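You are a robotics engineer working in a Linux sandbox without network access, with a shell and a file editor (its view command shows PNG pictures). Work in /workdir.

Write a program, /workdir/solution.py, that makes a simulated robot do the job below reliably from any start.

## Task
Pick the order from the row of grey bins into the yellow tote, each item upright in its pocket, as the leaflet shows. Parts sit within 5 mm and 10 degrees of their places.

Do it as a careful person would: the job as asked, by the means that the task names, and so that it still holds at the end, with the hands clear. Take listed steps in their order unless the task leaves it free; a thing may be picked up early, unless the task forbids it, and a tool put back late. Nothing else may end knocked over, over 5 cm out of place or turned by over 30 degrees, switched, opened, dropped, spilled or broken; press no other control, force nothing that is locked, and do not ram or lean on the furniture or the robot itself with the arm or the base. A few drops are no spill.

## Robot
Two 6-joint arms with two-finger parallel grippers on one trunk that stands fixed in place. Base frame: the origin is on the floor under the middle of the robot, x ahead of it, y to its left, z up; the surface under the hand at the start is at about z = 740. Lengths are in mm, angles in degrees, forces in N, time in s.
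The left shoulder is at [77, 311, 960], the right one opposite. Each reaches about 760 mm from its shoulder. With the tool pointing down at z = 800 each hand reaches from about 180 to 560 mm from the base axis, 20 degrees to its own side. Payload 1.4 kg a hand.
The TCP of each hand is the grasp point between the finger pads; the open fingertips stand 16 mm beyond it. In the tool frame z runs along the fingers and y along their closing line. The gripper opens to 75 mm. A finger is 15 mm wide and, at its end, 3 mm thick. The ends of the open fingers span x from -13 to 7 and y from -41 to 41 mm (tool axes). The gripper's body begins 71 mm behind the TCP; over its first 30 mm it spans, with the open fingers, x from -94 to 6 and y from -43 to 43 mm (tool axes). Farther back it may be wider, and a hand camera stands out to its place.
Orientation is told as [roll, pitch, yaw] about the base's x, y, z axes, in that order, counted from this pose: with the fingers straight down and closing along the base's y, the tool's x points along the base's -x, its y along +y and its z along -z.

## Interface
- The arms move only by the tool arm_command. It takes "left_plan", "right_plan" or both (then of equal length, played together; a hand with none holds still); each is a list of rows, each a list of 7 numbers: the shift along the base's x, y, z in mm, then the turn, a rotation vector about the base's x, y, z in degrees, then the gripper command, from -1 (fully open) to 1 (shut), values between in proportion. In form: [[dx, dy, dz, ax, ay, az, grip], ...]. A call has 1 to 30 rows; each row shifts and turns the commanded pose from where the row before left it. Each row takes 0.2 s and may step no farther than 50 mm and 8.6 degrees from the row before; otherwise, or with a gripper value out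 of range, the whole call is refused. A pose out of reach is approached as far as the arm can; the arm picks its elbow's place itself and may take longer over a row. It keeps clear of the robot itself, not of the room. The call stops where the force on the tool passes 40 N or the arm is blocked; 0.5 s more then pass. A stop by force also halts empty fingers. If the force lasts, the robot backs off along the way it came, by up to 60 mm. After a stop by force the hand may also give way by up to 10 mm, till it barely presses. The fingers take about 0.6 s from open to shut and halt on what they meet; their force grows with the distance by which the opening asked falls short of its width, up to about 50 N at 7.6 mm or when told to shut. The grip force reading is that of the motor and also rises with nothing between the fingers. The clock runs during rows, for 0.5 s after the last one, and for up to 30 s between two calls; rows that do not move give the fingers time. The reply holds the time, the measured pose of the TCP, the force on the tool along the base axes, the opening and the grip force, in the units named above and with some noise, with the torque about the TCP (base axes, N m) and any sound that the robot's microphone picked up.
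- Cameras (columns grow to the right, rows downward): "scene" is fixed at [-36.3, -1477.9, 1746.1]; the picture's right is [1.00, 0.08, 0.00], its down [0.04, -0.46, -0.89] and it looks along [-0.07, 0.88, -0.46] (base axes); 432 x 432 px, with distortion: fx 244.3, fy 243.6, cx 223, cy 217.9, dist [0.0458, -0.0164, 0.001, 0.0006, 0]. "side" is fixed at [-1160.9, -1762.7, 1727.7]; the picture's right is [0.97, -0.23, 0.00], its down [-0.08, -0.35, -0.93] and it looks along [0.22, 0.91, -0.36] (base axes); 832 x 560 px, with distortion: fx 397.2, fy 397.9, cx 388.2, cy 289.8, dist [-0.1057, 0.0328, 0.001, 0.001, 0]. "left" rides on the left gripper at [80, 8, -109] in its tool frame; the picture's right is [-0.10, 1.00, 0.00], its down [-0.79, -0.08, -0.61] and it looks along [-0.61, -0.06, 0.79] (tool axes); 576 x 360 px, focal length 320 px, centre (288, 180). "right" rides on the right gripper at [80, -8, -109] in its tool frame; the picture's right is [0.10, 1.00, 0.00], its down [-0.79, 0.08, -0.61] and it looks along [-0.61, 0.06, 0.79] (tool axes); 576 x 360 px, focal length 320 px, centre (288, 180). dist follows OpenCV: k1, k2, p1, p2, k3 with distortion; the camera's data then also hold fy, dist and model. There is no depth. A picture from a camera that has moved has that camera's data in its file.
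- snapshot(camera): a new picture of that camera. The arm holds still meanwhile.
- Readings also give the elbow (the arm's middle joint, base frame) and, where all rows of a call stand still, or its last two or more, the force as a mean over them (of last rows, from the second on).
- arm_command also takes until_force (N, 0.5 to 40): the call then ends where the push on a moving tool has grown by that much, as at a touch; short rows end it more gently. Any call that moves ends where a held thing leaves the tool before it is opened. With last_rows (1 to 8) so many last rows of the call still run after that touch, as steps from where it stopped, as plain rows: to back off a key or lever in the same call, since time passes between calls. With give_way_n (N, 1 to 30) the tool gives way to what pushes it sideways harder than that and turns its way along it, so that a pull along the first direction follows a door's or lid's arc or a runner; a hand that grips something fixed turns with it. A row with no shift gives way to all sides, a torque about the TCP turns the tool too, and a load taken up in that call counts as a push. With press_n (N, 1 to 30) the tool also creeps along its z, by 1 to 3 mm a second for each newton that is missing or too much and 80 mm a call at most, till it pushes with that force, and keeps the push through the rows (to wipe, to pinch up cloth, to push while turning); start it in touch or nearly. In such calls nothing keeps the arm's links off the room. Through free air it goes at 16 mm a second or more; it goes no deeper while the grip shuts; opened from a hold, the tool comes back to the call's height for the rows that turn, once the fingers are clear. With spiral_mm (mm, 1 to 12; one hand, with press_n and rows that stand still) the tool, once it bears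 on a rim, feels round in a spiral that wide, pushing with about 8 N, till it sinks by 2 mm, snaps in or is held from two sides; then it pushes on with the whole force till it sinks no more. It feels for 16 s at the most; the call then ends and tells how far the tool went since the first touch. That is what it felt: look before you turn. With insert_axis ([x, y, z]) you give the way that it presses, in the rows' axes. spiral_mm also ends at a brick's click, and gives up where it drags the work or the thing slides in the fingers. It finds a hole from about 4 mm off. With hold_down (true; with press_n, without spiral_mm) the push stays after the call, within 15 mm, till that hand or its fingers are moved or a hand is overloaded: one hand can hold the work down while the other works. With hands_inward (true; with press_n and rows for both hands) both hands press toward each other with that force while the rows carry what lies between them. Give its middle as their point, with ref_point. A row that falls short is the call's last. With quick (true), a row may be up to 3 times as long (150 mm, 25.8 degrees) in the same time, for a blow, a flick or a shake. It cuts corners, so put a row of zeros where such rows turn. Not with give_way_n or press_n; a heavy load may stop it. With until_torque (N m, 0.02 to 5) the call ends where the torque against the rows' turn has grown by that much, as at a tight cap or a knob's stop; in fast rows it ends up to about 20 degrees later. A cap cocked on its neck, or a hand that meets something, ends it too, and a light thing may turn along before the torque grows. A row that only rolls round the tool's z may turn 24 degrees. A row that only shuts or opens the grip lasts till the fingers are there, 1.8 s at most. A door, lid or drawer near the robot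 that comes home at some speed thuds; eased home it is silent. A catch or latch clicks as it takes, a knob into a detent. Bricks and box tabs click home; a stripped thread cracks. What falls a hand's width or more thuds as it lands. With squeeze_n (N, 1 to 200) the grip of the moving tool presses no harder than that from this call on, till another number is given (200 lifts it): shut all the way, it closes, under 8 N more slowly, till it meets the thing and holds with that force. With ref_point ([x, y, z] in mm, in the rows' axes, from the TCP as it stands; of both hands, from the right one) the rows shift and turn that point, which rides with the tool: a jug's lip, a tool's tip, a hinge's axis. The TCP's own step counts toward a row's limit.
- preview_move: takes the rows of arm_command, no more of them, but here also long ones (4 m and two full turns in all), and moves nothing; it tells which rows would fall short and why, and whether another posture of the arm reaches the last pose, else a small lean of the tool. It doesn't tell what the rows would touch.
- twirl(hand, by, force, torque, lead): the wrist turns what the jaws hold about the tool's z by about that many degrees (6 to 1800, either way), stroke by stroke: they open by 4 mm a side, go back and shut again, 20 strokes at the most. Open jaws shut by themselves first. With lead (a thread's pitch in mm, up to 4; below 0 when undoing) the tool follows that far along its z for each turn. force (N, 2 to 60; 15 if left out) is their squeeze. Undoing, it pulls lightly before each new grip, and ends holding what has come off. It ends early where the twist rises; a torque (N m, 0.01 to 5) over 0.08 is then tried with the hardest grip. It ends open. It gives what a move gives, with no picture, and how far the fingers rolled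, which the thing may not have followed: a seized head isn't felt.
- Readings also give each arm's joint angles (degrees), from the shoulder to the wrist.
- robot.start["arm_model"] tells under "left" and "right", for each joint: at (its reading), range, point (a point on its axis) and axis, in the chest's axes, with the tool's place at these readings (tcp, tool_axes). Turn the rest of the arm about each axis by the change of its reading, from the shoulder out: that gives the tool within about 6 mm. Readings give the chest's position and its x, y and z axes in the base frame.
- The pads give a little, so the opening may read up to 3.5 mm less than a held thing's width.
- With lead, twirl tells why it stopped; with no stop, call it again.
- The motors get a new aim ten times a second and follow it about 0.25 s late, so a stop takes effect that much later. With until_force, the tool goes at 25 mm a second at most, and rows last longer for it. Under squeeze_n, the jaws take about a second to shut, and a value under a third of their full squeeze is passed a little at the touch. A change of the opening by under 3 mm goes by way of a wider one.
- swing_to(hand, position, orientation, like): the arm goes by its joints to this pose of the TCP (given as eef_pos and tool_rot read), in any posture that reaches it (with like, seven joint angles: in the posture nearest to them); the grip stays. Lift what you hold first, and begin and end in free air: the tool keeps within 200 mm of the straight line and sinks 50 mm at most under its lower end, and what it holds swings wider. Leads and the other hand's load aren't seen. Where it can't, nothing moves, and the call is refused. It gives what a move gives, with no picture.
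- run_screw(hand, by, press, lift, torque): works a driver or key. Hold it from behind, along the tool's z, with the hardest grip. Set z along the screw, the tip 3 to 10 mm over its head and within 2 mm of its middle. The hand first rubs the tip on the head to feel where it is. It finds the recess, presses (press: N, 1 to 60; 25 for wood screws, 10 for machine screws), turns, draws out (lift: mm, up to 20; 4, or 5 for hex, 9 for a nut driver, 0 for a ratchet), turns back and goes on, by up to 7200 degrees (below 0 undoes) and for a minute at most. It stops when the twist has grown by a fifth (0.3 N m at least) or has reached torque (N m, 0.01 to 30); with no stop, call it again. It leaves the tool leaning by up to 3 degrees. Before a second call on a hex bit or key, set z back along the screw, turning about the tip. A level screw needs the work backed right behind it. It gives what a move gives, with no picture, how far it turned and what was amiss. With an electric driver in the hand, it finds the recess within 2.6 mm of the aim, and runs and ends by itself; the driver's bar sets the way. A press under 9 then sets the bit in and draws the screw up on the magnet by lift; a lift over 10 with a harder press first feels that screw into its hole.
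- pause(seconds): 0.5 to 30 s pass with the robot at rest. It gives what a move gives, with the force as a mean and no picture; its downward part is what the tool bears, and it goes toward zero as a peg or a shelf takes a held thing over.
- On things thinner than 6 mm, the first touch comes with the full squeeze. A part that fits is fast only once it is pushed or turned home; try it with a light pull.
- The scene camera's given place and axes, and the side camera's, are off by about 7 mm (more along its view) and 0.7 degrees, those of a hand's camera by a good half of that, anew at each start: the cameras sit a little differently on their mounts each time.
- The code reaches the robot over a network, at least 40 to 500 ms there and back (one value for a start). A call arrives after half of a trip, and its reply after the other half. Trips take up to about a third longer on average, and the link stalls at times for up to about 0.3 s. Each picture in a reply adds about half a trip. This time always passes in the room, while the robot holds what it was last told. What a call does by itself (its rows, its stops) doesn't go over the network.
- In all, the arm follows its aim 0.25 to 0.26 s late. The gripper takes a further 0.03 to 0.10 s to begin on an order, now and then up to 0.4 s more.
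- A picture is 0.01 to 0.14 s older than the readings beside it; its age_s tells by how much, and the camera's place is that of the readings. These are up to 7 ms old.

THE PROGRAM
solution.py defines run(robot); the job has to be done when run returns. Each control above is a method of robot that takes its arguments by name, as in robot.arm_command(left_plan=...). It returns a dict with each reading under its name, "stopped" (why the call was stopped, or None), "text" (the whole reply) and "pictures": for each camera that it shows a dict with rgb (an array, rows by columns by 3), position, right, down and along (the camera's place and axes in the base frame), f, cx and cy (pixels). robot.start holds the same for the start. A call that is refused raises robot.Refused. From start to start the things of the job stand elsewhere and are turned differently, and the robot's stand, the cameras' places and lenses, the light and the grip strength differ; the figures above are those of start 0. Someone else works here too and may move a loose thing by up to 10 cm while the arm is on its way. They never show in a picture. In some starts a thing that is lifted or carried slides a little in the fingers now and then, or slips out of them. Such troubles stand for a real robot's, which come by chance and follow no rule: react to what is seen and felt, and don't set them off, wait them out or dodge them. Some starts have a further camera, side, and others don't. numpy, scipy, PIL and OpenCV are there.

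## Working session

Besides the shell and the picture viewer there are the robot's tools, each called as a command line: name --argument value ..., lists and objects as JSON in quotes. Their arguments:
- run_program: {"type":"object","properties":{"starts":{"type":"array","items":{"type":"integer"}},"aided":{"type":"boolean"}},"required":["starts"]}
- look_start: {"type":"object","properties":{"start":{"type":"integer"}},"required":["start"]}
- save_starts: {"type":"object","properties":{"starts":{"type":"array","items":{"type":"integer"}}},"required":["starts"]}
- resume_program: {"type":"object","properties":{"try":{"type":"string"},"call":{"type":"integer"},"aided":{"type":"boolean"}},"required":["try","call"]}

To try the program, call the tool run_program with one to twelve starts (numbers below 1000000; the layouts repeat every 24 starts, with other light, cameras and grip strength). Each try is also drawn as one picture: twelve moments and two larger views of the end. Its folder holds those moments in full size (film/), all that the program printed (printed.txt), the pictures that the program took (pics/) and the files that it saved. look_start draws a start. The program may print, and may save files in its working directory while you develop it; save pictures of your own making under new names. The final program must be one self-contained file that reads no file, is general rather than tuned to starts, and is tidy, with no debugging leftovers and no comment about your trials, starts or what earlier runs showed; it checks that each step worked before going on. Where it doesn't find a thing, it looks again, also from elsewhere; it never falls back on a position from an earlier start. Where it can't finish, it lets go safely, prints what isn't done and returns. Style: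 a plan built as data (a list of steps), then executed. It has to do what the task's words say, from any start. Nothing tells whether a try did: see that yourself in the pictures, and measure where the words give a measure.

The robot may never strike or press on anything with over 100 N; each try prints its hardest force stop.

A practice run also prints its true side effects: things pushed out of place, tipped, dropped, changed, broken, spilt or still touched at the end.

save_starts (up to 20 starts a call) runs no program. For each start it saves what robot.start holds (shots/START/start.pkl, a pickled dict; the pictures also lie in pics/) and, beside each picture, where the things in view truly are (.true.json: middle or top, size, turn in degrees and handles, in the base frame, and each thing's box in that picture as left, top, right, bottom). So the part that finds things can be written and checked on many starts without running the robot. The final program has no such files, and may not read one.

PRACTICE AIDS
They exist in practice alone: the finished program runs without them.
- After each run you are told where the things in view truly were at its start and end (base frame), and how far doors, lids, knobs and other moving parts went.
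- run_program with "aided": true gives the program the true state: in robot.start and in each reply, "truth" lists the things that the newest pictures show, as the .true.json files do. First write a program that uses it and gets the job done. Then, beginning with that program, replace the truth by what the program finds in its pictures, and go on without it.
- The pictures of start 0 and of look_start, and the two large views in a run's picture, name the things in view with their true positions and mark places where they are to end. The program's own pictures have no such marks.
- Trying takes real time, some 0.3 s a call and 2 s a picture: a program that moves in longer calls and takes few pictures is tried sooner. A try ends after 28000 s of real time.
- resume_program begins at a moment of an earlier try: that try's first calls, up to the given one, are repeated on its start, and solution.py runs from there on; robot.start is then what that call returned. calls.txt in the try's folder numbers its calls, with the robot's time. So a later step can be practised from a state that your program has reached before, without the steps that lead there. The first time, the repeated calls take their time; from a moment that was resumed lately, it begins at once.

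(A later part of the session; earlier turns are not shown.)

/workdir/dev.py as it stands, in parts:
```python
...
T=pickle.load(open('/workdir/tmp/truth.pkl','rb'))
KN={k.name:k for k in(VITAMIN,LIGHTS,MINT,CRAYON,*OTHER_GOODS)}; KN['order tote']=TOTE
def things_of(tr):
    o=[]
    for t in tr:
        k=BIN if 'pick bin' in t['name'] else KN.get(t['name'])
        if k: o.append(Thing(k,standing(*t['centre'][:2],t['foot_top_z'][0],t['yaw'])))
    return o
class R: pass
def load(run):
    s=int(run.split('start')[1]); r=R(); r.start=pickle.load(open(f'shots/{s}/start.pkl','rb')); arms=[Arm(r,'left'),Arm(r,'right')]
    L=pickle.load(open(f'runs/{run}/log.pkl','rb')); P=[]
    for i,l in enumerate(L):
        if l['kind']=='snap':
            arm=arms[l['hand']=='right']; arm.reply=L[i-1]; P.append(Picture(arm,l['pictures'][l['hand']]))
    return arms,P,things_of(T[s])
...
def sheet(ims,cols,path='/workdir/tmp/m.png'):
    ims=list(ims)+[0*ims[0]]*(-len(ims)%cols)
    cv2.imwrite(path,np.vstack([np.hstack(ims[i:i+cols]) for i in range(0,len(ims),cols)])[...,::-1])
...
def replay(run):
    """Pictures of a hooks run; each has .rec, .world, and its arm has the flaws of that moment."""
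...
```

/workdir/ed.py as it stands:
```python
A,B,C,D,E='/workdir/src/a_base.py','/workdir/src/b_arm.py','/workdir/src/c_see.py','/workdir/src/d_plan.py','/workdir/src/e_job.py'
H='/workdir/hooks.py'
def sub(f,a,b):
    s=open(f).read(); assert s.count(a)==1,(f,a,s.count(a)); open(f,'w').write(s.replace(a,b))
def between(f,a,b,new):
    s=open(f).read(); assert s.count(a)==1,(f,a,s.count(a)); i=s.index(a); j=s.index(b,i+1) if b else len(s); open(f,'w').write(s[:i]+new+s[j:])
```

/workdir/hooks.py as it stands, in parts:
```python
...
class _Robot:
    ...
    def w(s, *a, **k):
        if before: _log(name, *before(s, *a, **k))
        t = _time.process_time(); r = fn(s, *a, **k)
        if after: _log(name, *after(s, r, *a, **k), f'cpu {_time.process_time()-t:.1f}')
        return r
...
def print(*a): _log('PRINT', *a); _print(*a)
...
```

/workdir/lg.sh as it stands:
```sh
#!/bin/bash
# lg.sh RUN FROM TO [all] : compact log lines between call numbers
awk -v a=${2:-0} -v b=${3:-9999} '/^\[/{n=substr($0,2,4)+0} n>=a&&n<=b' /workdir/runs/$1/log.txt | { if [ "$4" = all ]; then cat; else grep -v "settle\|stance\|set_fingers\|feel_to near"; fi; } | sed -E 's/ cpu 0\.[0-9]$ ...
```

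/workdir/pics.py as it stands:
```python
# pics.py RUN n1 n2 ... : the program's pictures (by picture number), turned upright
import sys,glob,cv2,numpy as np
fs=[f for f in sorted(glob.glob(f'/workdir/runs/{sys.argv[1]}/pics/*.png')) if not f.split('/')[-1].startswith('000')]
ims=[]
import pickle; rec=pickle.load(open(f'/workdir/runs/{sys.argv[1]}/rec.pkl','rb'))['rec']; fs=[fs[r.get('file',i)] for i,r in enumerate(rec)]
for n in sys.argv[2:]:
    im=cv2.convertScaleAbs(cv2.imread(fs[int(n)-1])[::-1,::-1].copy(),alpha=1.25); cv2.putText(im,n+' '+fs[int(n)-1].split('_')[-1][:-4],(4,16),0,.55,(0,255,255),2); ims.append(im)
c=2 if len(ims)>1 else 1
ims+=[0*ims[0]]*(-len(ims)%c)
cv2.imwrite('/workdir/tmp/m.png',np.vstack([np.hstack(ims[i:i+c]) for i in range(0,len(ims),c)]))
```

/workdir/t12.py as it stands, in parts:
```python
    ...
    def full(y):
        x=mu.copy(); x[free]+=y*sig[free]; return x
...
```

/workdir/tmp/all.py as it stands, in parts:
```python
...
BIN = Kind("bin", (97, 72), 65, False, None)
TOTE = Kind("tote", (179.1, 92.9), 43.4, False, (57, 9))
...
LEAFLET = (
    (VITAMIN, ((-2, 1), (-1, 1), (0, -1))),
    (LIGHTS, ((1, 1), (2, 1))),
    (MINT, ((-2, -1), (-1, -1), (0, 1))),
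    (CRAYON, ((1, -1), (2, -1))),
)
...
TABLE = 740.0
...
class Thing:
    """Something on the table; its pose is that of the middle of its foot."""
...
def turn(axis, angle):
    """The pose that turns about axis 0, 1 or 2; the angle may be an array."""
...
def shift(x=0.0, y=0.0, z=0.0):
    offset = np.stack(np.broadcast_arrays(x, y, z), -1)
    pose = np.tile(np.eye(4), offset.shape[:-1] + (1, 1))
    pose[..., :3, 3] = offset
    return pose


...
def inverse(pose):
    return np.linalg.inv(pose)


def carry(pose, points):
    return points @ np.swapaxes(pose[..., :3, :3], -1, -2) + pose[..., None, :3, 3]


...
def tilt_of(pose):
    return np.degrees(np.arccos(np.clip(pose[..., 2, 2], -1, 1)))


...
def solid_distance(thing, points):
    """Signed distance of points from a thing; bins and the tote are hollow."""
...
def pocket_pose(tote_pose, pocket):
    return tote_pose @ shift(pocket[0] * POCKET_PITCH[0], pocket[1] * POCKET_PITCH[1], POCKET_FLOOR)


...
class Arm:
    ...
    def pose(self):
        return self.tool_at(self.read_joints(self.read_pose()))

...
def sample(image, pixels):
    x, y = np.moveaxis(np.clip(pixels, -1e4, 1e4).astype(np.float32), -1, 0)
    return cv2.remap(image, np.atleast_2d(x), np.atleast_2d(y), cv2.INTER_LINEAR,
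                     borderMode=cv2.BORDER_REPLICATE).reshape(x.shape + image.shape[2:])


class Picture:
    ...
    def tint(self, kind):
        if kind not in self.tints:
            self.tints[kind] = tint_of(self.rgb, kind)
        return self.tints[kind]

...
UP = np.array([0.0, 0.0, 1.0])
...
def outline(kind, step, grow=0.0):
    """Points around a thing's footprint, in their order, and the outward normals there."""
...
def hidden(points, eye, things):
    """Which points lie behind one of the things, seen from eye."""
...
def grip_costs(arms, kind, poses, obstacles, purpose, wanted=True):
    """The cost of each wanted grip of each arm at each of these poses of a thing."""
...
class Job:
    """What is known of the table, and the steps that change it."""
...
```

```bash
cd /workdir && ./lg.sh 015_start6 78 92 all | grep -v settle | head -14; echo; ./lg.sh 015_start10 100 114 all | grep -v settle | head -14; echo; W=130 ./lg.sh 015_start0 312 352 all | grep -v settle | head -40; python3 pics.py 015_start5 58 59 62 63
```

```text
[78 88] find_again left vit(453,289,-0|0.95)
[78 88] choose_grip (-2, 1) left Grip(lean=50, depth=18, quarter=0) True
[78 88] stance take cost 0.3 open 66.0 rise 0.0 [453.2 288.6 812.] hd -0 lean 50 clear [10.9] room 31.9
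[82 92] trace take pic 22 vitamin match 0.82 n 46 change [0.7 0.5 -1.8 -0.1 -0. -0.1] at [453.9 289.1 742.2]
[84 96] feel_to near l miss [-1.1 0.2 0.7] [-0. 0.3 -0.1] F [0.4, 0.2, 2.5] q [-3. 17. 143. -33. 1. -1.]
[87 100] set_fingers l 0.0 42.6 31.0
[91 104] trace check_load pic 23 vitamin match 0.62 n 56 change [-0.1 0.2 -3. 0.3 -3.9 -0.4] at [518.2 109.2 888.2]
[91 104] trace find_tote pic 23 tote match 0.96 n 264 change [-0.6 0.9 -0.2 0.1 -0.2 -0.1] at [656.9 -26.5 739.8]
[91 104] stance insert cost inf open 53.0 rise 0.0 [699.9 108.4 811.7] hd -91 lean 47 clear [18.6] room -103.4
[91 104] insert False

[102 108] trace check_load pic 24 vitamin match 0.54 n 52 change [0.1 -0.2 -0.1 -0.2 -0. 0.3] at [649.7 22.3 789.6]
[102 108] trace insert pic 24 tote match 1.00 n 90 change [0.6 0.6 -0.2 0. -0.1 -0.1] at [605.7 21.3 740.5]
[104 112] feel_to SHORT 6 l miss [3.7 -1.4 4.7] [0.1 -1. 0.2] F [0.8, -1.5, 2.4] q [-24. 62. 57. 13. -5. -0.]
[107 112] trace check_load pic 25 vitamin match 0.52 n 50 change [3.1 1.3 -5.2 -0.1 -6. 0.4] at [645.4 25.6 784.]
[107 112] trace insert pic 25 tote match 1.00 n 108 change [0.6 -0. 1.2 0.1 -0. 0.1] at [606.3 21.4 741.8]
[112 118] feel_to SHORT 6 l miss [4.3 -1.7 4.1] [-0.1 -1.1 -0.] F [-5.8, 2.3, 1.7] q [-24. 72. 35. 32. -4. -1.]
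[114 121] insert False

[314 405] find_again right min(552,-243,-10|0.83)
[314 405] choose_grip (-2, -1) left Grip(lean=70, depth=18, quarter=0) True
[315 408] stance take cost 1.3 open 66.0 rise 0.0 [551.6 -242.5 808.] hd -50 lean 70 clear [7.6] room 14.8
[319 416] trace take pic 58 mint ti match 0.73 n 27 change [0.9 -0.5 -3.9 0. -0. -0.1] at [552.4 -243.2 736.1]
[324 423] reply stopped in row 1 (left hand): the force on the tool changed by as much as was asked; the commanded pose now lies o
[325 424] reply stopped in row 1 (left hand): the force on the tool changed by as much as was asked; the commanded pose now lies o
[326 426] reply stopped in row 1 (left hand): the force on the tool changed by as much as was asked; the commanded pose now lies o
[326 426] feel_to SHORT 21 l miss [0.2 0.9 20.8] [-0. 0.2 0.1] F [4.4, -3.8, -2.1] q [-47. 75. 45. -16. -4. 3.]
[326 426] PRINT put mint tin 3 into its pocket: the hand met something on its way to the mint tin
[327 427] fill ========= mint tin
[331 437] find_again right min(552,-243,-10|0.83)
[331 437] choose_grip (-2, -1) left Grip(lean=70, depth=18, quarter=0) True
[332 440] stance take cost 1.3 open 66.0 rise 0.0 [551.5 -242.6 808.] hd -50 lean 70 clear [7.6] room 14.8
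[336 448] trace take pic 60 mint ti match 0.81 n 35 change [1. -0.2 -3.4 0. -0. -0.5] at [552.5 -243. 736.6]
[340 454] reply stopped in row 1 (left hand): the force on the tool changed by as much as was asked; the commanded pose now lies o
[341 455] reply stopped in row 1 (left hand): the force on the tool changed by as much as was asked; the commanded pose now lies o
[341 455] feel_to SHORT 38 l miss [0.2 -1.1 37.9] [0. -0.3 0.2] F [5.0, -4.5, -1.7] q [-47. 73. 45. -14. -4. 3.]
[341 455] PRINT put mint tin 3 into its pocket: the hand met something on its way to the mint tin
[342 457] fill ========= mint tin
[346 466] find_again right min(551,-242,12|0.83)
[346 466] choose_grip (-2, -1) left Grip(lean=65, depth=25, quarter=0) True
[347 470] stance take cost 1.9 open 66.0 rise 0.0 [551.3 -241.5 801.] hd -48 lean 65 clear [13.8] room 4.7
[352 478] shots 3
[352 478] trace take pic 62 mint ti match 0.96 n 46 change [3.5 -9.9 -3.2 -0. -0. 0.2] at [556.8 -250.5 736.8]
[352 478] PRINT put mint tin 3 into its pocket: the mint tin is not where it was seen
```

View /workdir/tmp/m.png

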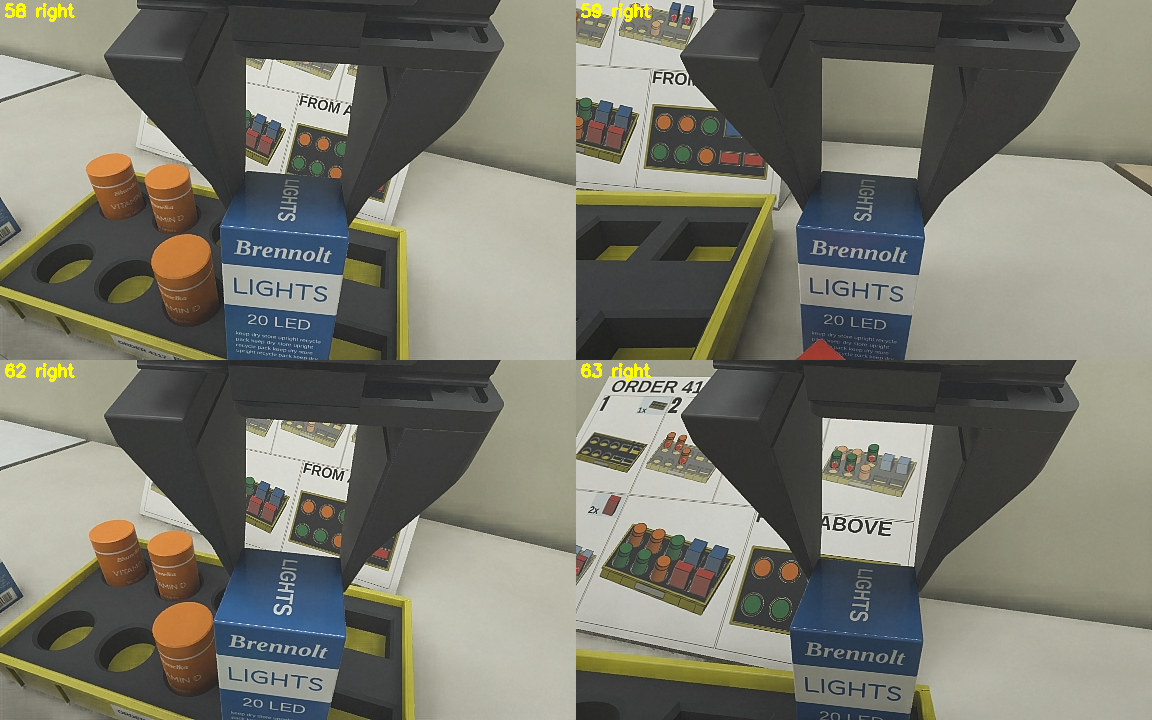

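```bash
cd /workdir && cat > t36.py <<'E'
from dev import *
# held item: fitted vs true (relative to the tote so the gauge cancels)
for run in sys.argv[1:]:
    g=replay(run); out=[]
    tt=[t for r in g.d['rec'] for t in r['truth'] or [] if t['name']=='order tote'][-1]
    for r in g.d['rec']:
        if not r['hold'] or not r['truth']: continue
        f=[f for f in r['fits'] if f[0]=='check_load']
        if not f: continue
        _,name,before,after,match,_,_=f[0]
        tote=[w for w in r['world'] if w[0]=='tote'][0][1]
        off=tote[:3,3]-np.array([*tt['centre'][:2],740])
        h=KN[name].height/2
        c0=(before@shift(z=h))[:3,3]-off; c1=(after@shift(z=h))[:3,3]-off
        c=[t for t in r['truth'] if t['name']==name]
        if not c: continue
        t=min(c,key=lambda t:np.linalg.norm(np.array(t['centre'])-c0))
        print(run[4:],r['n'],name[:3],f'm{match:.2f} prior',c0-t['centre'],'fit',c1-t['centre'],f"tilt prior {tilt_of(before):.0f} fit {tilt_of(after):.0f} true {t['tilt']}")
E
python3 t36.py 015_start5 015_start6 015_start10 | awk '{$1=$1};1' | head -70; python3 -c "
import pickle;r=pickle.load(open('/workdir/runs/015_start5/rec.pkl','rb'))['rec'];print([t for t in r[61]['truth'] if 'fairy' in t['name']])"
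```

```text
start5 43 vit m0.73 prior [ 4.3 -2.9 1.7] fit [ 2.5 -2. 1.1] tilt prior 28 fit 29 true 28
start5 44 vit m0.60 prior [-1.1 0.1 -2.7] fit [-1.1 0.1 2.2] tilt prior 0 fit 1 true 1
start5 48 vit m0.62 prior [ 0.7 1.6 -0.4] fit [-1.8 2.4 -0.6] tilt prior 23 fit 23 true 23
start5 49 vit m0.60 prior [ 1.3 -0.3 0.1] fit [ 2.6 -0.3 -0.9] tilt prior 1 fit 1 true 1
start5 53 vit m0.70 prior [ 1.7 -2.5 2.3] fit [-0.1 -1.3 1.5] tilt prior 23 fit 24 true 23
start5 54 vit m0.73 prior [-0.2 -1.7 0. ] fit [-0. -2. -0.5] tilt prior 0 fit 1 true 1
start5 58 fai m0.45 prior [ 2.6 5.5 16. ] fit [ 4.7 6.3 10.9] tilt prior 20 fit 10 true 9
start5 59 fai m0.81 prior [ 1.2 -1.9 9.6] fit [ 1.4 -1.8 -3. ] tilt prior 0 fit 0 true 1
start5 62 fai m0.15 prior [ 4.3 0.7 22.6] fit [ 3.6 0.3 15.2] tilt prior 23 fit 22 true 3
start5 63 fai m0.13 prior [-2.9 0.6 25.9] fit [-7.7 0.1 25.7] tilt prior 1 fit 0 true 17
start5 64 fai m0.20 prior [-2.5 2.3 12.2] fit [-8.1 1.6 11.4] tilt prior 2 fit 7 true 9
start6 23 vit m0.62 prior [ 1.8 -1.4 -2.9] fit [ 2.1 -1.6 -0.9] tilt prior 26 fit 22 true 26
start6 24 vit m0.68 prior [-1. 0.6 0.6] fit [-0.7 0.6 0.8] tilt prior 0 fit 0 true 4
start6 27 vit m0.57 prior [-0.3 -0.5 -2.4] fit [ 4.7 -2. -3.1] tilt prior 25 fit 26 true 26
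start6 28 vit m0.55 prior [ 3.5 -3.1 0.8] fit [ 0.7 -1.9 2.7] tilt prior 0 fit 0 true 1
start6 32 vit m0.70 prior [ 1.1 -2.4 -2.4] fit [-1.9 -0.7 -1.3] tilt prior 28 fit 30 true 29
start6 33 vit m0.56 prior [ 1.1 1.8 -0.2] fit [ 3.5 1.2 -0.8] tilt prior 0 fit 0 true 2
start6 37 vit m0.79 prior [ 0. -3.1 -1.3] fit [-2. -1.7 -3.5] tilt prior 20 fit 21 true 20
start6 38 vit m0.74 prior [ 2.1 2. -3. ] fit [ 2.5 1.6 -0.7] tilt prior 0 fit 1 true 1
start6 42 fai m0.76 prior [-1.3 1.7 -3.2] fit [-0.5 1.3 -1.4] tilt prior 0 fit 2 true 0
start6 45 fai m0.82 prior [ 1.8 -0.6 -0.3] fit [ 5. 0.5 -1.3] tilt prior 31 fit 31 true 31
start6 46 fai m0.75 prior [ 4.7 -1.3 -0.7] fit [ 5.4 -1.2 -0.4] tilt prior 0 fit 2 true 1
start6 47 fai m0.81 prior [ 6.3 -3. 0.6] fit [ 5.9 -3. 0.7] tilt prior 2 fit 3 true 3
start6 51 fai m0.80 prior [ 2.1 -2.1 -3.1] fit [ 4.3 -1.4 -3.9] tilt prior 27 fit 28 true 27
start6 52 fai m0.79 prior [ 4.3 1.2 -0.4] fit [4.8 1.2 0.2] tilt prior 1 fit 2 true 1
start6 56 min m0.80 prior [ 1.1 -1.3 -1.4] fit [ 0. -2. -0.6] tilt prior 34 fit 34 true 34
start6 57 min m0.64 prior [ 0.8 -0.9 -0.6] fit [ 3.7 -0.6 0. ] tilt prior 1 fit 1 true 1
start6 61 min m0.72 prior [ 1.5 0.3 -2.3] fit [ 1.2 0.3 -1.8] tilt prior 36 fit 36 true 37
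start6 62 min m0.57 prior [-1.1 3.2 0.2] fit [-1. 3. -4.9] tilt prior 0 fit 1 true 1
start6 66 min m0.78 prior [-0.5 -1.7 -0.8] fit [ 0.6 -0.6 -2.9] tilt prior 32 fit 34 true 32
start6 67 min m0.49 prior [ 0.8 7.2 -1.6] fit [ 1.1 7.1 -2.7] tilt prior 1 fit 1 true 2
start6 68 min m0.44 prior [ 1.8 6.6 -2.2] fit [ 1.6 7.6 -10.3] tilt prior 0 fit 1 true 1
start6 72 cra m0.70 prior [ 3. 1.2 -2.8] fit [ 3.1 1.3 -10.8] tilt prior 15 fit 16 true 16
start6 73 cra m0.69 prior [ 2.9 -0.5 -8. ] fit [ 2.4 -0.5 -7.5] tilt prior 0 fit 0 true 0
start6 77 cra m0.76 prior [ 0.4 -1.9 -1.5] fit [ 2.2 -1.3 -3.4] tilt prior 12 fit 12 true 12
start6 78 cra m0.81 prior [ 3.6 0.1 -2. ] fit [ 3.6 0.2 -1.7] tilt prior 1 fit 0 true 0
start10 23 vit m0.60 prior [ 1.5 0.2 -1.5] fit [ 6.2 -3.5 -2. ] tilt prior 30 fit 30 true 30
start10 24 vit m0.54 prior [ 5.4 -4.7 -0.1] fit [ 5.2 -4.7 -0. ] tilt prior 0 fit 0 true 1
start10 25 vit m0.52 prior [ 5.9 -4.9 1.6] fit [ 2.8 -1.5 3.1] tilt prior 1 fit 5 true 2
start10 26 vit m0.44 prior [ 3.9 -1.3 0.5] fit [ 2.9 -1.3 1. ] tilt prior 0 fit 1 true 8
start10 29 vit m0.59 prior [ 0.8 -0.8 -1.8] fit [ 5.3 -4.5 -3.6] tilt prior 29 fit 29 true 30
start10 30 vit m0.48 prior [ 5.4 -5.3 0.7] fit [ 6.4 -3.8 0.7] tilt prior 0 fit 1 true 1
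start10 31 vit m0.55 prior [ 7.7 -2.7 1.2] fit [ 7. -4.3 1. ] tilt prior 1 fit 3 true 3
start10 35 vit m0.80 prior [ 1.8 1.6 -1.9] fit [ 1. 1.8 -0.8] tilt prior 30 fit 30 true 29
start10 36 vit m0.67 prior [-2.1 -4.7 -0.2] fit [-1.1 -6.7 0.4] tilt prior 0 fit 1 true 1
start10 40 vit m0.87 prior [ 2.5 -1.5 -2.7] fit [-0.1 0.1 -0.7] tilt prior 42 fit 43 true 42
start10 41 vit m0.74 prior [ 1. -0.4 -0.2] fit [ 1.5 -1.7 0.3] tilt prior 0 fit 0 true 1
start10 45 fai m0.71 prior [ 2.7 -1.8 -1.6] fit [ 3.1 -2.3 -2.6] tilt prior 16 fit 16 true 15
start10 46 fai m0.72 prior [ 4.3 0.1 -2.1] fit [ 4.2 0.2 -2. ] tilt prior 0 fit 0 true 1
start10 50 fai m0.81 prior [ 1.1 -0.3 -1.3] fit [ 3.1 -1.2 -3. ] tilt prior 6 fit 7 true 6
start10 51 fai m0.82 prior [ 5.6 0.1 -1.6] fit [ 5.1 0.1 -1.5] tilt prior 0 fit 1 true 1
start10 55 min m0.63 prior [ 1.4 1.6 -1.8] fit [ 2.1 2.1 -3.9] tilt prior 27 fit 22 true 27
start10 56 min m0.64 prior [ 1.4 1.1 -4.1] fit [-0.5 0.3 -3.1] tilt prior 0 fit 3 true 4
start10 60 min m0.59 prior [-1. 2. -1.3] fit [-1.5 1.4 -1.1] tilt prior 29 fit 30 true 30
start10 61 min m0.50 prior [ 1.3 -3.6 -0.3] fit [ 3.2 -3.4 1. ] tilt prior 0 fit 3 true 1
start10 66 min m0.62 prior [ 0.1 -1.4 -0.1] fit [ 2.5 -2.6 2.1] tilt prior 14 fit 12 true 13
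start10 67 min m0.55 prior [ 2.7 -3.7 2.6] fit [ 2.3 -2.5 5.4] tilt prior 1 fit 2 true 1
start10 71 cra m0.61 prior [ 2.4 3.9 -5. ] fit [ 3.2 4.9 -3.4] tilt prior 0 fit 0 true 0
start10 74 cra m0.70 prior [ 4.9 1.1 -0.6] fit [ 5. 0.8 -2.3] tilt prior 27 fit 30 true 27
start10 75 cra m0.59 prior [ 4.8 0.2 -1.2] fit [ 5.4 0. -0.3] tilt prior 1 fit 2 true 2
start10 79 cra m0.77 prior [-0.4 1.3 -2.2] fit [-0.1 1.6 -3.4] tilt prior 1 fit 1 true 0
start10 82 cra m0.71 prior [ 1.4 -0.8 -1.9] fit [ 1.2 -1.1 -7.2] tilt prior 21 fit 21 true 21
start10 83 cra m0.63 prior [ 4.8 0.4 -5.6] fit [ 4.8 0.7 -0.1] tilt prior 0 fit 0 true 0
[{'name': 'fairy light box', 'centre': [533.0, 237.0, 785.0], 'size': [44.0, 44.0, 90.0], 'yaw': -173.0, 'tilt': 0, 'foot_top_z': [740.0, 830.0]}, {'name': 'fairy light box', 'centre': [515.0, -137.0, 898.0], 'size': [44.0, 44.0, 90.0], 'yaw': -161.0, 'tilt': 3, 'foot_top_z': [851.0, 944.0]}]
```

```bash
cd /workdir
cat > t37.py <<'E'
from dev import *
for s in range(24):
    r=R(); r.start=pickle.load(open(f'shots/{s}/start.pkl','rb')); j=Job(r); w=things_of(T[s]); tote=[t for t in w if t.kind is TOTE][0]
    o=[]; home=tote.pose.copy()
    for pull in (0,15,30,40):
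        tote.pose=shift(-pull)@home; ob=[tote]; worst=0
        for kind,ps in LEAFLET:
            for p in sorted(ps,key=lambda p:-pocket_pose(tote.pose,p)[0,3]):
                pp=pocket_pose(tote.pose,p); worst=max(worst,grip_costs(j.arms,kind,pp[None],ob,'insert').min()); ob.append(Thing(kind,pp,p))
        o.append(f'{worst:.1f}')
        if worst<1.2: break
    tote.pose=home; pts=carry(home,outline(TOTE,5.)[0])+30*UP
    gap=next((d for d in range(0,80) if min(solid_distance(t,pts-(d,0,0)).min() for t in w if t is not tote)<0),80)
    print(s,home[:2,3].round(),round(float(tote.yaw)),'gap',gap,o)
E
python3 t37.py
```

```text
0 [610.  66.] -83 gap 46 ['3.1', '3.1', '2.0', '1.6']
1 [667. 143.] -89 gap 36 ['11.5', '7.6', '3.2', '3.1']
2 [626. -44.] -90 gap 31 ['3.0', '2.1', '1.9', '1.8']
3 [576. 164.] -92 gap 20 ['1.6', '1.6', '1.6', '1.5']
4 [531. -45.] 84 gap 38 ['3.1', '3.1', '3.1', '2.1']
5 [597. -34.] -82 gap 56 ['3.0', '2.0', '1.5', '1.4']
6 [661. -34.] -91 gap 56 ['5.7', '3.5', '3.0', '2.2']
7 [651.  92.] -89 gap 78 ['3.6', '3.2', '3.2', '3.2']
8 [714.  25.] -84 gap 44 ['inf', 'inf', '10.5', '7.5']
9 [629. 108.] -88 gap 30 ['3.2', '3.2', '3.2', '1.9']
10 [595.  23.] 92 gap 45 ['3.0', '3.0', '3.0', '3.0']
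11 [612.  -3.] -95 gap 78 ['1.7', '1.6', '1.4', '1.4']
12 [663.  -3.] -88 gap 74 ['7.8', '4.4', '3.4', '3.1']
13 [592. -33.] 89 gap 46 ['3.3', '3.2', '3.1', '3.1']
14 [589. 132.] -93 gap 72 ['1.7', '1.6', '1.6', '1.6']
15 [598. -29.] -100 gap 26 ['1.7', '1.6', '1.4', '1.4']
16 [587.  64.] -95 gap 43 ['1.6', '1.6', '1.4', '1.4']
17 [715. -27.] -90 gap 73 ['inf', 'inf', '10.4', '9.1']
18 [503. -90.] -93 gap 46 ['0.4']
19 [593. 105.] 98 gap 46 ['3.0', '3.0', '2.3', '1.3']
20 [588.  45.] -89 gap 24 ['1.6', '1.6', '1.6', '1.6']
21 [641.  74.] 81 gap 23 ['3.1', '3.0', '3.0', '3.0']
22 [608.  91.] -82 gap 80 ['3.1', '2.3', '1.9', '1.7']
23 [604.  21.] -99 gap 28 ['1.6', '1.4', '1.4', '1.3']
```

```bash
cd /workdir && cat > trk.py <<'E'
# ---------------------------------------------------------------------------------------------
# Following a thing that slides in the fingers
# ---------------------------------------------------------------------------------------------

GRAINS = (4.0, 2.0, 1.0)

# Points on a held thing, how they looked as it was gripped, and how much that counts.
Imprint = namedtuple("Imprint", "points looks weights")


def markings(picture, kind, grain):
    """The details of a picture that change little with the light: in colour, and in brightness."""
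    brightness = picture.rgb.mean(-1) + 10
    layers = np.dstack([np.minimum(picture.tint(kind) / brightness, 0.6) * 2, np.log(brightness)])
    return cv2.GaussianBlur(layers, (0, 0), grain) - cv2.GaussianBlur(layers, (0, 0), 2 * grain)


def imprint_of(picture, thing, others):
    pixels = np.stack(np.meshgrid(*(np.arange(8.0, 2 * middle - 8, 2.0) for middle in picture.centre)), -1)
    camera = picture.camera
    rays = np.dstack([(pixels - picture.centre) / picture.focal, np.ones(pixels.shape[:2])]) @ camera[:3, :3].T
    rays /= np.linalg.norm(rays, axis=2, keepdims=True)
    points, gaps = np.zeros_like(rays) + camera[:3, 3], np.full(pixels.shape[:2], np.inf)
    for _ in range(20):
        ahead = solid_distance(thing, points)
        points += rays * (np.minimum(ahead, 50) * (ahead < gaps))[..., None]
        gaps = np.minimum(gaps, ahead)
    inside = cv2.distanceTransform((gaps < 0.3).astype(np.uint8), cv2.DIST_L2, 3) * 2
    keep = (gaps < 3.0) & (points[..., 2] > TABLE + BIN.height - 10)
    keep[keep] = ~hidden(points[keep], camera[:3, 3], [other for other in others if other.kind not in (BIN, TOTE)])
    return Imprint(carry(inverse(thing.pose), points[keep]),
                   [sample(markings(picture, thing.kind, grain), pixels[keep]) for grain in GRAINS],
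                   [np.c_[np.ones(keep.sum()), inside[keep] > 3 * grain] for grain in GRAINS])


def slide_of(values):
    """A slide between the fingers: along the tool's x and z, and about its y."""
    x, z, angle = np.moveaxis(values, -1, 0)
    return shift(x, 0.0, z) @ turn(1, angle)


def follow_slide(picture, kind, imprint, hold):
    """The hold that makes the imprint fit the picture, and how well it does, up to 1."""
    tool, rest = inverse(picture.camera) @ picture.tool, inverse(hold)

    def compare(values, layers, level, some):
        seen = carry(tool @ slide_of(values) @ rest, imprint.points[some])
        pixels = picture.focal * seen[..., :2] / seen[..., 2:] + picture.centre
        weights = imprint.weights[level][some] * (abs(pixels - picture.centre) < picture.centre - 4).all(-1)[..., None]
        pair = [weights * looks for looks in (sample(layers, pixels), imprint.looks[level][some])]
        return [part / np.sqrt((part ** 2).sum((-2, -1), keepdims=True) + 1e-3) for part in pair]

    layers = [markings(picture, kind, grain) for grain in GRAINS]
    steps = np.stack(np.meshgrid(np.arange(-24, 25, 2.0), np.arange(-12, 33, 2.0), np.arange(-36, 37, 4.0)), -1).reshape(-1, 3)
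    scores = np.multiply(*compare(steps, layers[0], 0, slice(None, None, len(imprint.points) // 300 + 1))).sum((1, 2))
    results = []
    for values in [np.zeros(3), *steps[np.argsort(-scores)[:3]]]:
        for level, its_layers in enumerate(layers):
            result = least_squares(lambda values: np.subtract(*compare(values, its_layers, level, slice(None))).ravel(),
                                   values + 100, ...)
E
cat > trk.py <<'E'
GRAINS = (4.0, 2.0, 1.0)
Imprint = namedtuple("Imprint", "points looks weights")


def markings(picture, kind, grain):
    """The details of a picture that change little with the light: in colour, and in brightness."""
    brightness = picture.rgb.mean(-1) + 10
    layers = np.dstack([np.minimum(picture.tint(kind) / brightness, 0.6) * 2, np.log(brightness)])
    return cv2.GaussianBlur(layers, (0, 0), grain) - cv2.GaussianBlur(layers, (0, 0), 2 * grain)


def imprint_of(picture, thing, others):
    pixels = np.stack(np.meshgrid(*(np.arange(8.0, 2 * middle - 8, 2.0) for middle in picture.centre)), -1)
    camera = picture.camera
    rays = np.dstack([(pixels - picture.centre) / picture.focal, np.ones(pixels.shape[:2])]) @ camera[:3, :3].T
    rays /= np.linalg.norm(rays, axis=2, keepdims=True)
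    points, gaps = np.zeros_like(rays) + camera[:3, 3], np.full(pixels.shape[:2], np.inf)
    for _ in range(20):
        ahead = solid_distance(thing, points)
        points += rays * (ahead * (ahead < gaps))[..., None]
        gaps = np.minimum(gaps, ahead)
    inside = cv2.distanceTransform((gaps < 0.3).astype(np.uint8), cv2.DIST_L2, 3) * 2
    keep = (gaps < 3.0) & (carry(inverse(thing.pose), points)[..., 2] > 45)
    keep[keep] = ~hidden(points[keep], camera[:3, 3], [other for other in others if other.kind not in (BIN, TOTE)])
    return Imprint(carry(inverse(thing.pose), points[keep]),
                   [sample(markings(picture, thing.kind, grain), pixels[keep]) for grain in GRAINS],
                   [np.c_[np.ones(keep.sum()), inside[keep] > 3 * grain] for grain in GRAINS])


def slide_of(values):
    """A slide between the fingers: along the tool's x and z, and about its y."""
    x, z, angle = np.moveaxis(values, -1, 0)
    return shift(x, 0.0, z) @ turn(1, angle)


def follow_slide(picture, kind, imprint, hold):
    """The hold that makes the imprint fit the picture, and how well it does, up to 1."""
    tool, rest = inverse(picture.camera) @ picture.tool, inverse(hold)
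    layers = [markings(picture, kind, grain) for grain in GRAINS]

    def differences(values, level, some=slice(None)):
        seen = carry(tool @ slide_of(values) @ rest, imprint.points[some])
        pixels = picture.focal * seen[..., :2] / seen[..., 2:] + picture.centre
        in_view = np.clip((picture.centre - abs(pixels - picture.centre)).min(-1, keepdims=True) / 8, 0, 1)
        now, then = (in_view * imprint.weights[level][some] * looks
                     for looks in (sample(layers[level], pixels), imprint.looks[level][some]))
        now, then = (part / np.sqrt((part ** 2).sum((-2, -1), keepdims=True) + 1e-3) for part in (now, then))
        return (now - then).reshape(*np.shape(values)[:-1], -1)

    def refined(values):
        for level in range(len(GRAINS)):
            for _ in range(6):
                errors, *others = differences(values + np.vstack([np.zeros(3), 0.3 * np.eye(3)]), level)
                slopes = (np.array(others) - errors).T / 0.3
                values = values - np.linalg.solve(slopes.T @ slopes + 1e-5 * np.eye(3), slopes.T @ errors)
        return 1 - (differences(values, level) ** 2).sum() / 2, values

    steps = np.mgrid[-24:25:2.0, -12:33:2.0, -36:37:4.0].reshape(3, -1).T
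    misfits = (differences(steps, 0, slice(None, None, len(imprint.points) // 300 + 1)) ** 2).sum(1)
    match, values = max(map(refined, [np.zeros(3), *steps[np.argsort(misfits)[:3]]]), key=lambda result: result[0])
    return inverse(slide_of(values) @ rest), match, values
E
cat > t38.py <<'E'
from dev import *
exec(open('trk.py').read())
for run in sys.argv[1:]:
    g=replay(run); rec=g.d['rec']
    for a,b in zip(rec,rec[1:]):
        if a['hold'] and b['hold']:
            p,q=g(a['n']),g(b['n']); k=KN[a['hold'][0]]; hold=a['hold'][1]; t0=time.time()
            im=imprint_of(p,Thing(k,p.tool@inverse(hold)),[]); t1=time.time()
            h,m,v=follow_slide(q,k,im,hold)
            print(run[4:],a['n'],k.name[:3],len(im.points),f'lean {180-tilt_of(hold):.0f} m {m:.2f}',v,'foot',(inverse(h)-inverse(hold))[:3,3],f'{t1-t0:.1f} {time.time()-t1:.1f}')
E
python3 t38.py 015_start5 015_start6 015_start10 | awk '{$1=$1};1'
```

```text
start5 43 vit 3734 lean 50 m 0.85 [0.8 1.1 3.8] foot [ 3.3 0. -2.1] 0.1 0.8
start5 48 vit 3639 lean 45 m 0.60 [0.7 3.1 7. ] foot [ 6.1 0. -3.3] 0.1 0.5
start5 53 vit 3619 lean 45 m 0.90 [-0.3 0.5 0.2] foot [-0.2 0. 0.4] 0.1 0.5
start5 58 fai 5347 lean 35 m 0.90 [-0.1 0.8 1.1] foot [1. 0. 0.] 0.1 0.7
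start5 62 fai 5378 lean 40 m 0.39 [1.6 6.4 5.8] foot [7. 0. 1.4] 0.1 0.6
start5 63 fai 5378 lean 40 m 0.08 [12.3 2.1 35.2] foot [ 35.7 0. -34.8] 0.1 0.5
start6 23 vit 3322 lean 50 m 0.87 [-0.1 0.7 1.1] foot [ 0.8 0. -0.4] 0.0 0.6
start6 27 vit 3329 lean 50 m 0.82 [0.5 2.3 5.3] foot [ 3.8 0. -2.2] 0.0 0.5
start6 32 vit 3348 lean 55 m 0.75 [-0.2 2.3 3.3] foot [ 1.9 0. -1. ] 0.0 0.5
start6 37 vit 3184 lean 45 m 0.92 [-0.2 0.2 -0.2] foot [-0.4 0. 0.4] 0.0 0.6
start6 45 fai 4850 lean 55 m 0.92 [1.1 1. 4.1] foot [ 3.8 0. -3.2] 0.0 0.5
start6 46 fai 4562 lean 55 m 0.95 [-0.3 -0.3 -1.2] foot [-1.3 0. 0.8] 0.0 0.5
start6 51 fai 4747 lean 50 m 0.93 [0.4 1.2 2.9] foot [ 2.7 0. -1.6] 0.0 0.5
start6 56 min 3817 lean 61 m 0.87 [0. 1. 1.4] foot [ 0.9 0. -0.7] 0.0 0.6
start6 61 min 3635 lean 60 m 0.68 [2.1 3.4 9.9] foot [ 7. 0. -7.] 0.0 0.5
start6 66 min 3730 lean 55 m 0.80 [0.1 1.5 2.4] foot [ 1.8 0. -1.1] 0.0 0.5
start6 67 min 3567 lean 57 m 0.86 [0.1 0.8 1.5] foot [ 1.1 -0. -0.8] 0.0 0.5
start6 72 cra 5097 lean 35 m 0.97 [-0. 0.1 0.3] foot [ 0.3 -0. -0.1] 0.1 0.9
start6 77 cra 4890 lean 30 m 0.94 [-0.1 0.2 0.1] foot [ 0. -0. 0.2] 0.1 0.6
start10 23 vit 3323 lean 50 m 0.83 [0.3 1.6 3.5] foot [ 2.5 0. -1.4] 0.1 0.6
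start10 24 vit 3080 lean 50 m 0.82 [0.1 0.9 3. ] foot [ 2.2 -0. -1.4] 0.1 0.5
start10 25 vit 3087 lean 50 m 0.73 [-0.3 0.9 2.6] foot [ 1.6 0. -1.1] 0.0 0.5
start10 29 vit 3310 lean 50 m 0.86 [0.2 1.3 2.7] foot [ 1.9 0. -1. ] 0.1 0.5
start10 30 vit 3037 lean 50 m 0.86 [-0.2 0.6 1.2] foot [ 0.7 0. -0.2] 0.0 0.6
start10 35 vit 3197 lean 50 m 0.83 [-0.3 1.5 1.6] foot [ 1. 0. -0.2] 0.0 0.5
start10 40 vit 3399 lean 60 m 0.80 [0.2 1.1 2. ] foot [ 1.6 0. -1.4] 0.1 0.5
start10 45 fai 4526 lean 30 m 0.92 [-0.1 0.6 0.7] foot [0.7 0. 0.1] 0.1 0.6
start10 50 fai 4638 lean 20 m 0.96 [ 0.1 -0.2 -0.1] foot [ 0. 0. -0.2] 0.1 0.5
start10 55 min 3533 lean 45 m 0.94 [-0. 0.4 0.7] foot [ 0.6 0. -0.2] 0.0 0.5
start10 60 min 3582 lean 50 m 0.92 [0. 0.5 0.9] foot [ 0.7 0. -0.3] 0.0 0.5
start10 66 min 3413 lean 30 m 0.90 [-0.2 0.9 1.2] foot [1.1 0. 0.2] 0.1 0.6
start10 74 cra 4528 lean 45 m 0.84 [-0.1 1.2 2.3] foot [ 1.8 0. -0.9] 0.0 0.5
start10 82 cra 4442 lean 40 m 0.89 [-0.1 0.3 0.1] foot [-0. -0. 0.2] 0.0 0.5
```

```bash
cd /workdir && cat > t39.py <<'E'
from dev import *
exec(open('trk.py').read())
ims=[]
for run,a,b in (('015_start6',61,62),('015_start5',48,49),('015_start6',45,46)):
    g=replay(run)
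    for n in (a,b):
        p=g(n); k=KN[p.rec['hold'][0]]; m=markings(p,k,1.0)
        c=lambda im: cv2.resize(np.ascontiguousarray(im[:210,200:370][::-1,::-1]),None,fx=1.25,fy=1.25)
        ims.append(np.vstack([c(np.clip(p.rgb*1.3,0,255).astype('u1')),c(np.dstack([np.clip(128+m[...,0]*500,0,255).astype('u1')]*3)),c(np.dstack([np.clip(128+m[...,1]*700,0,255).astype('u1')]*3))]))
sheet(ims,6)
E
python3 t39.py
```

```text
(no output)
```

View /workdir/tmp/m.png

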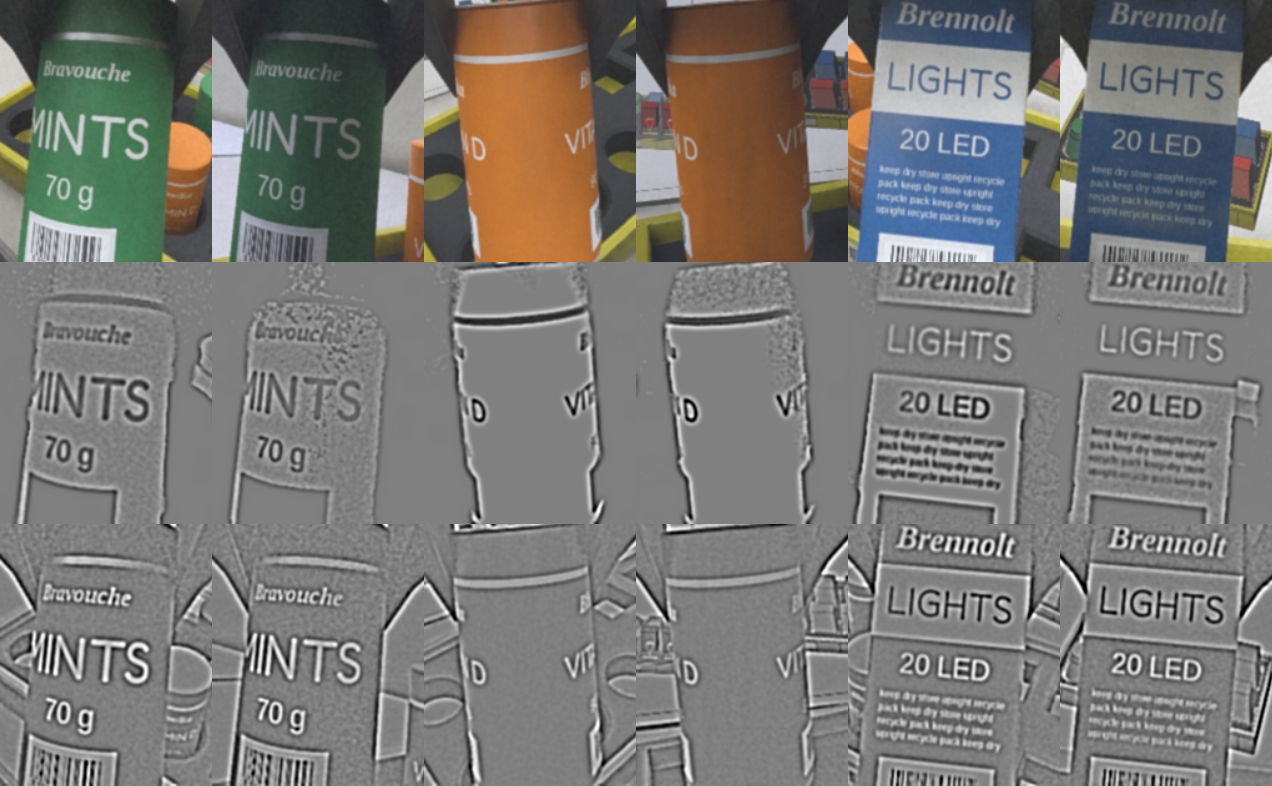

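```bash
cd /workdir && python3 - <<'E'
from ed import *
f='/workdir/trk.py'
sub(f,'''    keep = (gaps < 3.0) & (carry(inverse(thing.pose), points)[..., 2] > 45)
    keep[keep] = ~hidden(points[keep], camera[:3, 3], [other for other in others if other.kind not in (BIN, TOTE)])
''','''    keep = (gaps < 3.0) & (carry(inverse(thing.pose), points)[..., 2] > ZMIN)
    keep[keep] = ~hidden(points[keep], camera[:3, 3], others)
''')
sub(f,'''    """A slide between the fingers: along the tool's x and z, and about its y."""
    x, z, angle = np.moveaxis(values, -1, 0)
    return shift(x, 0.0, z) @ turn(1, angle)''','''    x, y, z, roll, pitch, yaw = np.moveaxis(values, -1, 0)
    return shift(x, y, z) @ turn(0, roll) @ turn(2, yaw) @ turn(1, pitch)''')
sub(f,"np.vstack([np.zeros(3), 0.3 * np.eye(3)])","np.vstack([np.zeros(6), 0.2 * np.eye(6)])")
sub(f,"T / 0.3","T / 0.2")
sub(f,"values - np.linalg.solve(slopes.T @ slopes + 1e-5 * np.eye(3), slopes.T @ errors)","values - np.linalg.solve(slopes.T @ slopes + np.diag(STIFF), slopes.T @ errors + STIFF * values)")
sub(f,"np.mgrid[-24:25:2.0, -12:33:2.0, -36:37:4.0].reshape(3, -1).T","np.mgrid[-24:25:2.0, 0:1, -12:33:2.0, 0:1, -36:37:4.0, 0:1].reshape(6, -1).T")
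sub(f,"[np.zeros(3), *steps","[np.zeros(6), *steps")
sub(f,"GRAINS = (4.0, 2.0, 1.0)","GRAINS = (4.0, 2.0, 1.0)\nZMIN=float(os.environ.get('ZMIN',45)); CW=float(os.environ.get('CW',1))\nSTIFF = 2e-3 / np.array([15, 1.5, 15, 2, 15, 2]) ** 2")
sub(f,"0.6) * 2,","0.6) * CW,")
sub('/workdir/t38.py',"exec(open","import os\nexec(open")
sub('/workdir/t38.py',"""print(run[4:],a['n'],k.name[:3],len(im.points),f'lean {180-tilt_of(hold):.0f} m {m:.2f}',v,'foot',(inverse(h)-inverse(hold))[:3,3],f'{t1-t0:.1f} {time.time()-t1:.1f}')""","""F=(inverse(h)-inverse(hold))[:3,3]; AL.append([m,*v,*F])
            if os.environ.get('V'): print(run[4:],a['n'],k.name[:3],f'm {m:.2f}',v,'foot',F)""")
sub('/workdir/t38.py',"for run in","AL=[]\nfor run in")
open('/workdir/t38.py','a').write("AL=np.array(AL); AL=AL[AL[:,0]>.5]; print(len(AL),'m',AL[:,0].mean().round(2),'mean',AL[:,1:].mean(0),'rms',np.sqrt((AL[:,1:]**2).mean(0)),'max',abs(AL[:,1:]).max(0))\n")
E
(V=1 python3 t38.py 015_start5 015_start6 | awk '{$1=$1};1') & (for cw in 0.3 2; do CW=$cw python3 t38.py 015_start5 015_start6; done > tmp/o1) ; wait; cat tmp/o1;  ZMIN=5 python3 t38.py 015_start5 015_start6
```

```text
start5 43 vit m 0.90 [ 0.6 0.1 0.2 -0.2 1.7 -0.2] foot [ 1.7 0.1 -1.2]
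start5 48 vit m 0.74 [ 0.5 -0. 1.5 0.2 4.4 0.5] foot [ 4. 0.3 -2.3]
start5 53 vit m 0.88 [-0.3 -0. 0.3 -0.3 -0.2 0. ] foot [-0.4 0.3 0.4]
start5 58 fai m 0.87 [-0.2 0.1 0.7 -0.2 0.8 -0.2] foot [0.7 0.2 0.1]
start5 62 fai m 0.32 [ 1.6 3. 8.1 -4.3 8. -5.6] foot [8.6 1.4 1.3]
start5 63 fai m 0.49 [ -7.7 2.1 -6.1 -2.5 -25.8 -4.4] foot [-36.4 3.8 8.6]
start6 23 vit m 0.90 [-0.1 -0. 0.6 0.2 0.8 0.1] foot [ 0.6 -0.1 -0.2]
start6 27 vit m 0.88 [ 0. -0.1 1.8 -0.1 3.5 0.2] foot [ 2.3 0.1 -1.1]
start6 32 vit m 0.81 [-0.5 0.2 1.7 -0.1 1.6 -0.2] foot [0.6 0. 0. ]
start6 37 vit m 0.92 [-0.1 0. 0.1 -0. -0.3 -0. ] foot [-0.4 0. 0.3]
start6 45 fai m 0.94 [ 0.6 0.8 0.8 -1.7 2.7 -1.1] foot [ 2.4 0.7 -1.8]
start6 46 fai m 0.97 [-0.3 0.2 0. -0.6 -0.5 -0.4] foot [-0.6 0.3 0.5]
start6 51 fai m 0.95 [ 0. 0.1 -0.1 -0.3 -0.1 -0.2] foot [-0. 0.1 -0. ]
start6 56 min m 0.90 [-0. 0.2 0.4 -0.1 0.4 -0.3] foot [ 0.2 -0.1 -0.1]
start6 61 min m 0.88 [ 0.5 0.2 1.3 -0.5 3. -0.4] foot [ 2.2 0.1 -1.8]
start6 66 min m 0.85 [ 0.1 0.4 0.7 -0.5 1.2 -0.7] foot [ 1. -0. -0.6]
start6 67 min m 0.93 [ 0. 0.1 0.4 -0.1 0.7 -0.3] foot [ 0.6 -0.1 -0.4]
start6 72 cra m 0.97 [-0. 0. 0.1 -0.1 0.2 -0.1] foot [ 0.1 0.1 -0. ]
start6 77 cra m 0.94 [-0.1 0.1 0.2 -0.2 0.1 -0.2] foot [0. 0.2 0.2]
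17 m 0.9 mean [ 0.1 0.1 0.6 -0.3 1.2 -0.2 0.9 0.1 -0.5] rms [0.3 0.2 0.9 0.5 1.8 0.4 1.5 0.2 1. ] max [0.6 0.8 1.8 1.7 4.4 1.1 4. 0.7 2.3]
17 m 0.91 mean [-0.5  0.3 -0.1 -0.6 -1.2 -0.6 -1.9  0.5  0.4] rms [1.9 0.7 1.7 1.  6.5 1.2 9.1 1.4 2.1] max [ 7.7  2.5  6.6  3.4 26.7  4.7 37.6  5.4  8.3]
17 m 0.87 mean [ 0.1  0.1  1.  -0.3  1.8 -0.2  1.3  0.1 -0.8] rms [0.6 0.3 1.2 0.6 2.8 0.5 2.1 0.3 1.7] max [1.7 0.9 2.6 2.1 7.7 1.4 5.6 0.8 5.4]
17 m 0.9 mean [-0.1  0.1  0.6 -0.1  0.6 -0.1  0.3  0.  -0. ] rms [0.2 0.2 0.9 0.4 1.1 0.3 0.7 0.2 0.4] max [0.5 0.5 2.2 1.  3.2 0.8 2.3 0.6 1.3]
```

```bash
cd /workdir && cat t33.py; ./lg.sh 015_start6 368 392 | head -20
```

```text
from dev import *
for run in sys.argv[1:]:
    g=replay(run); tote=[t for t in g(25).world if t.kind is TOTE][0]; print(run); prev={}
    fs=[f for f in sorted(glob.glob(f'/workdir/runs/{run}/pics/*.json')) if not f.split('/')[-1].startswith('000')]
    good=[]
    for n in range(1,len(g.d['rec'])+1):
        p=g(n); w=[t for t in p.world if t.kind is not TOTE]
        if p.rec['hold']: w.append(Thing(KN[p.rec['hold'][0]],p.tool@inverse(p.rec['hold'][1])))
        f=trace(p,tote,w,ANYWHERE_NEAR,32)
        if f.sighting is None or len(f.sighting.points)<90 or f.match<0.6: continue
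        cam=tote.pose@inverse(f.pose)@p.camera; e=six_of(inverse(p.camera)@cam)
        tool=cam@inverse(p.camera)@p.tool; dq=p.arm.joints_for(tool)-p.joints
        if np.linalg.norm(e[3:])>0.9: print(n,p.arm.name[0],'q',p.joints.round(),'slope %.0f'%p.joints[1:4].sum(),'dq',dq,'e',e,'z %.0f'%p.tool[2,3],json.load(open(fs[n-1]))['age_s'],'H' if p.rec['hold'] else '')
        else: good.append((p.arm.name[0],int(p.joints[1:4].sum()),int(p.joints[3])))
    print(len(good),'good', ' '.join(f'{a}{b}/{c}' for a,b,c in good))
[373 438] trace check_load pic 66 mint ti match 0.78 n 52 change [-1. 0.8 3.3 0.2 1.6 -0.6] at [486.2 -71.1 885.3]
[373 438] trace find_tote pic 66 tote match 0.61 n 76 change [0.2 -0.5 -0.4 0. 0. 0.] at [657.1 -28.5 739.6]
[373 438] trace find_tote pic 66 tote match 0.74 n 60 change [2.9 7.9 1.3 -0.2 0.1 1.9] at [655.4 -31.4 741.3]
[377 442] trace check_load pic 67 mint ti match 0.49 n 33 change [0.9 -0.7 0.7 -0.2 0.1 0.6] at [609.7 40.1 791.6]
[377 442] trace insert pic 67 tote match 0.97 n 29 change [-0.5 1.3 -0.3 0.1 -0. -0.1] at [656.7 -30.9 741.]
[381 447] feel_to SHORT 6 r miss [1.4 0.3 6.] [0.5 -0.5 -0.5] F [-0.3, -0.3, 0.2] q [24. 65. 48. 18. 35. -33.]
[384 448] trace check_load pic 68 mint ti match 0.44 n 27 change [6.9 0.3 4.5 -0.1 -1.6 0.3] at [613. 41.3 779.]
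[384 448] trace insert pic 68 tote match 0.95 n 21 change [-0.5 1.9 0.5 -0. 0. -0.] at [657.4 -30.9 741.8]
[389 454] reply stopped in row 2 (right hand): the force on the tool changed by as much as was asked; the commanded pose now lies on the row's line, as far along as t
[391 457] feel_to SHORT 5 r miss [2.4 2.2 4.3] [-0.1 -1. -0.6] F [-2.9, -1.4, -0.1] q [25. 68. 44. 20. 35. -34.]
```

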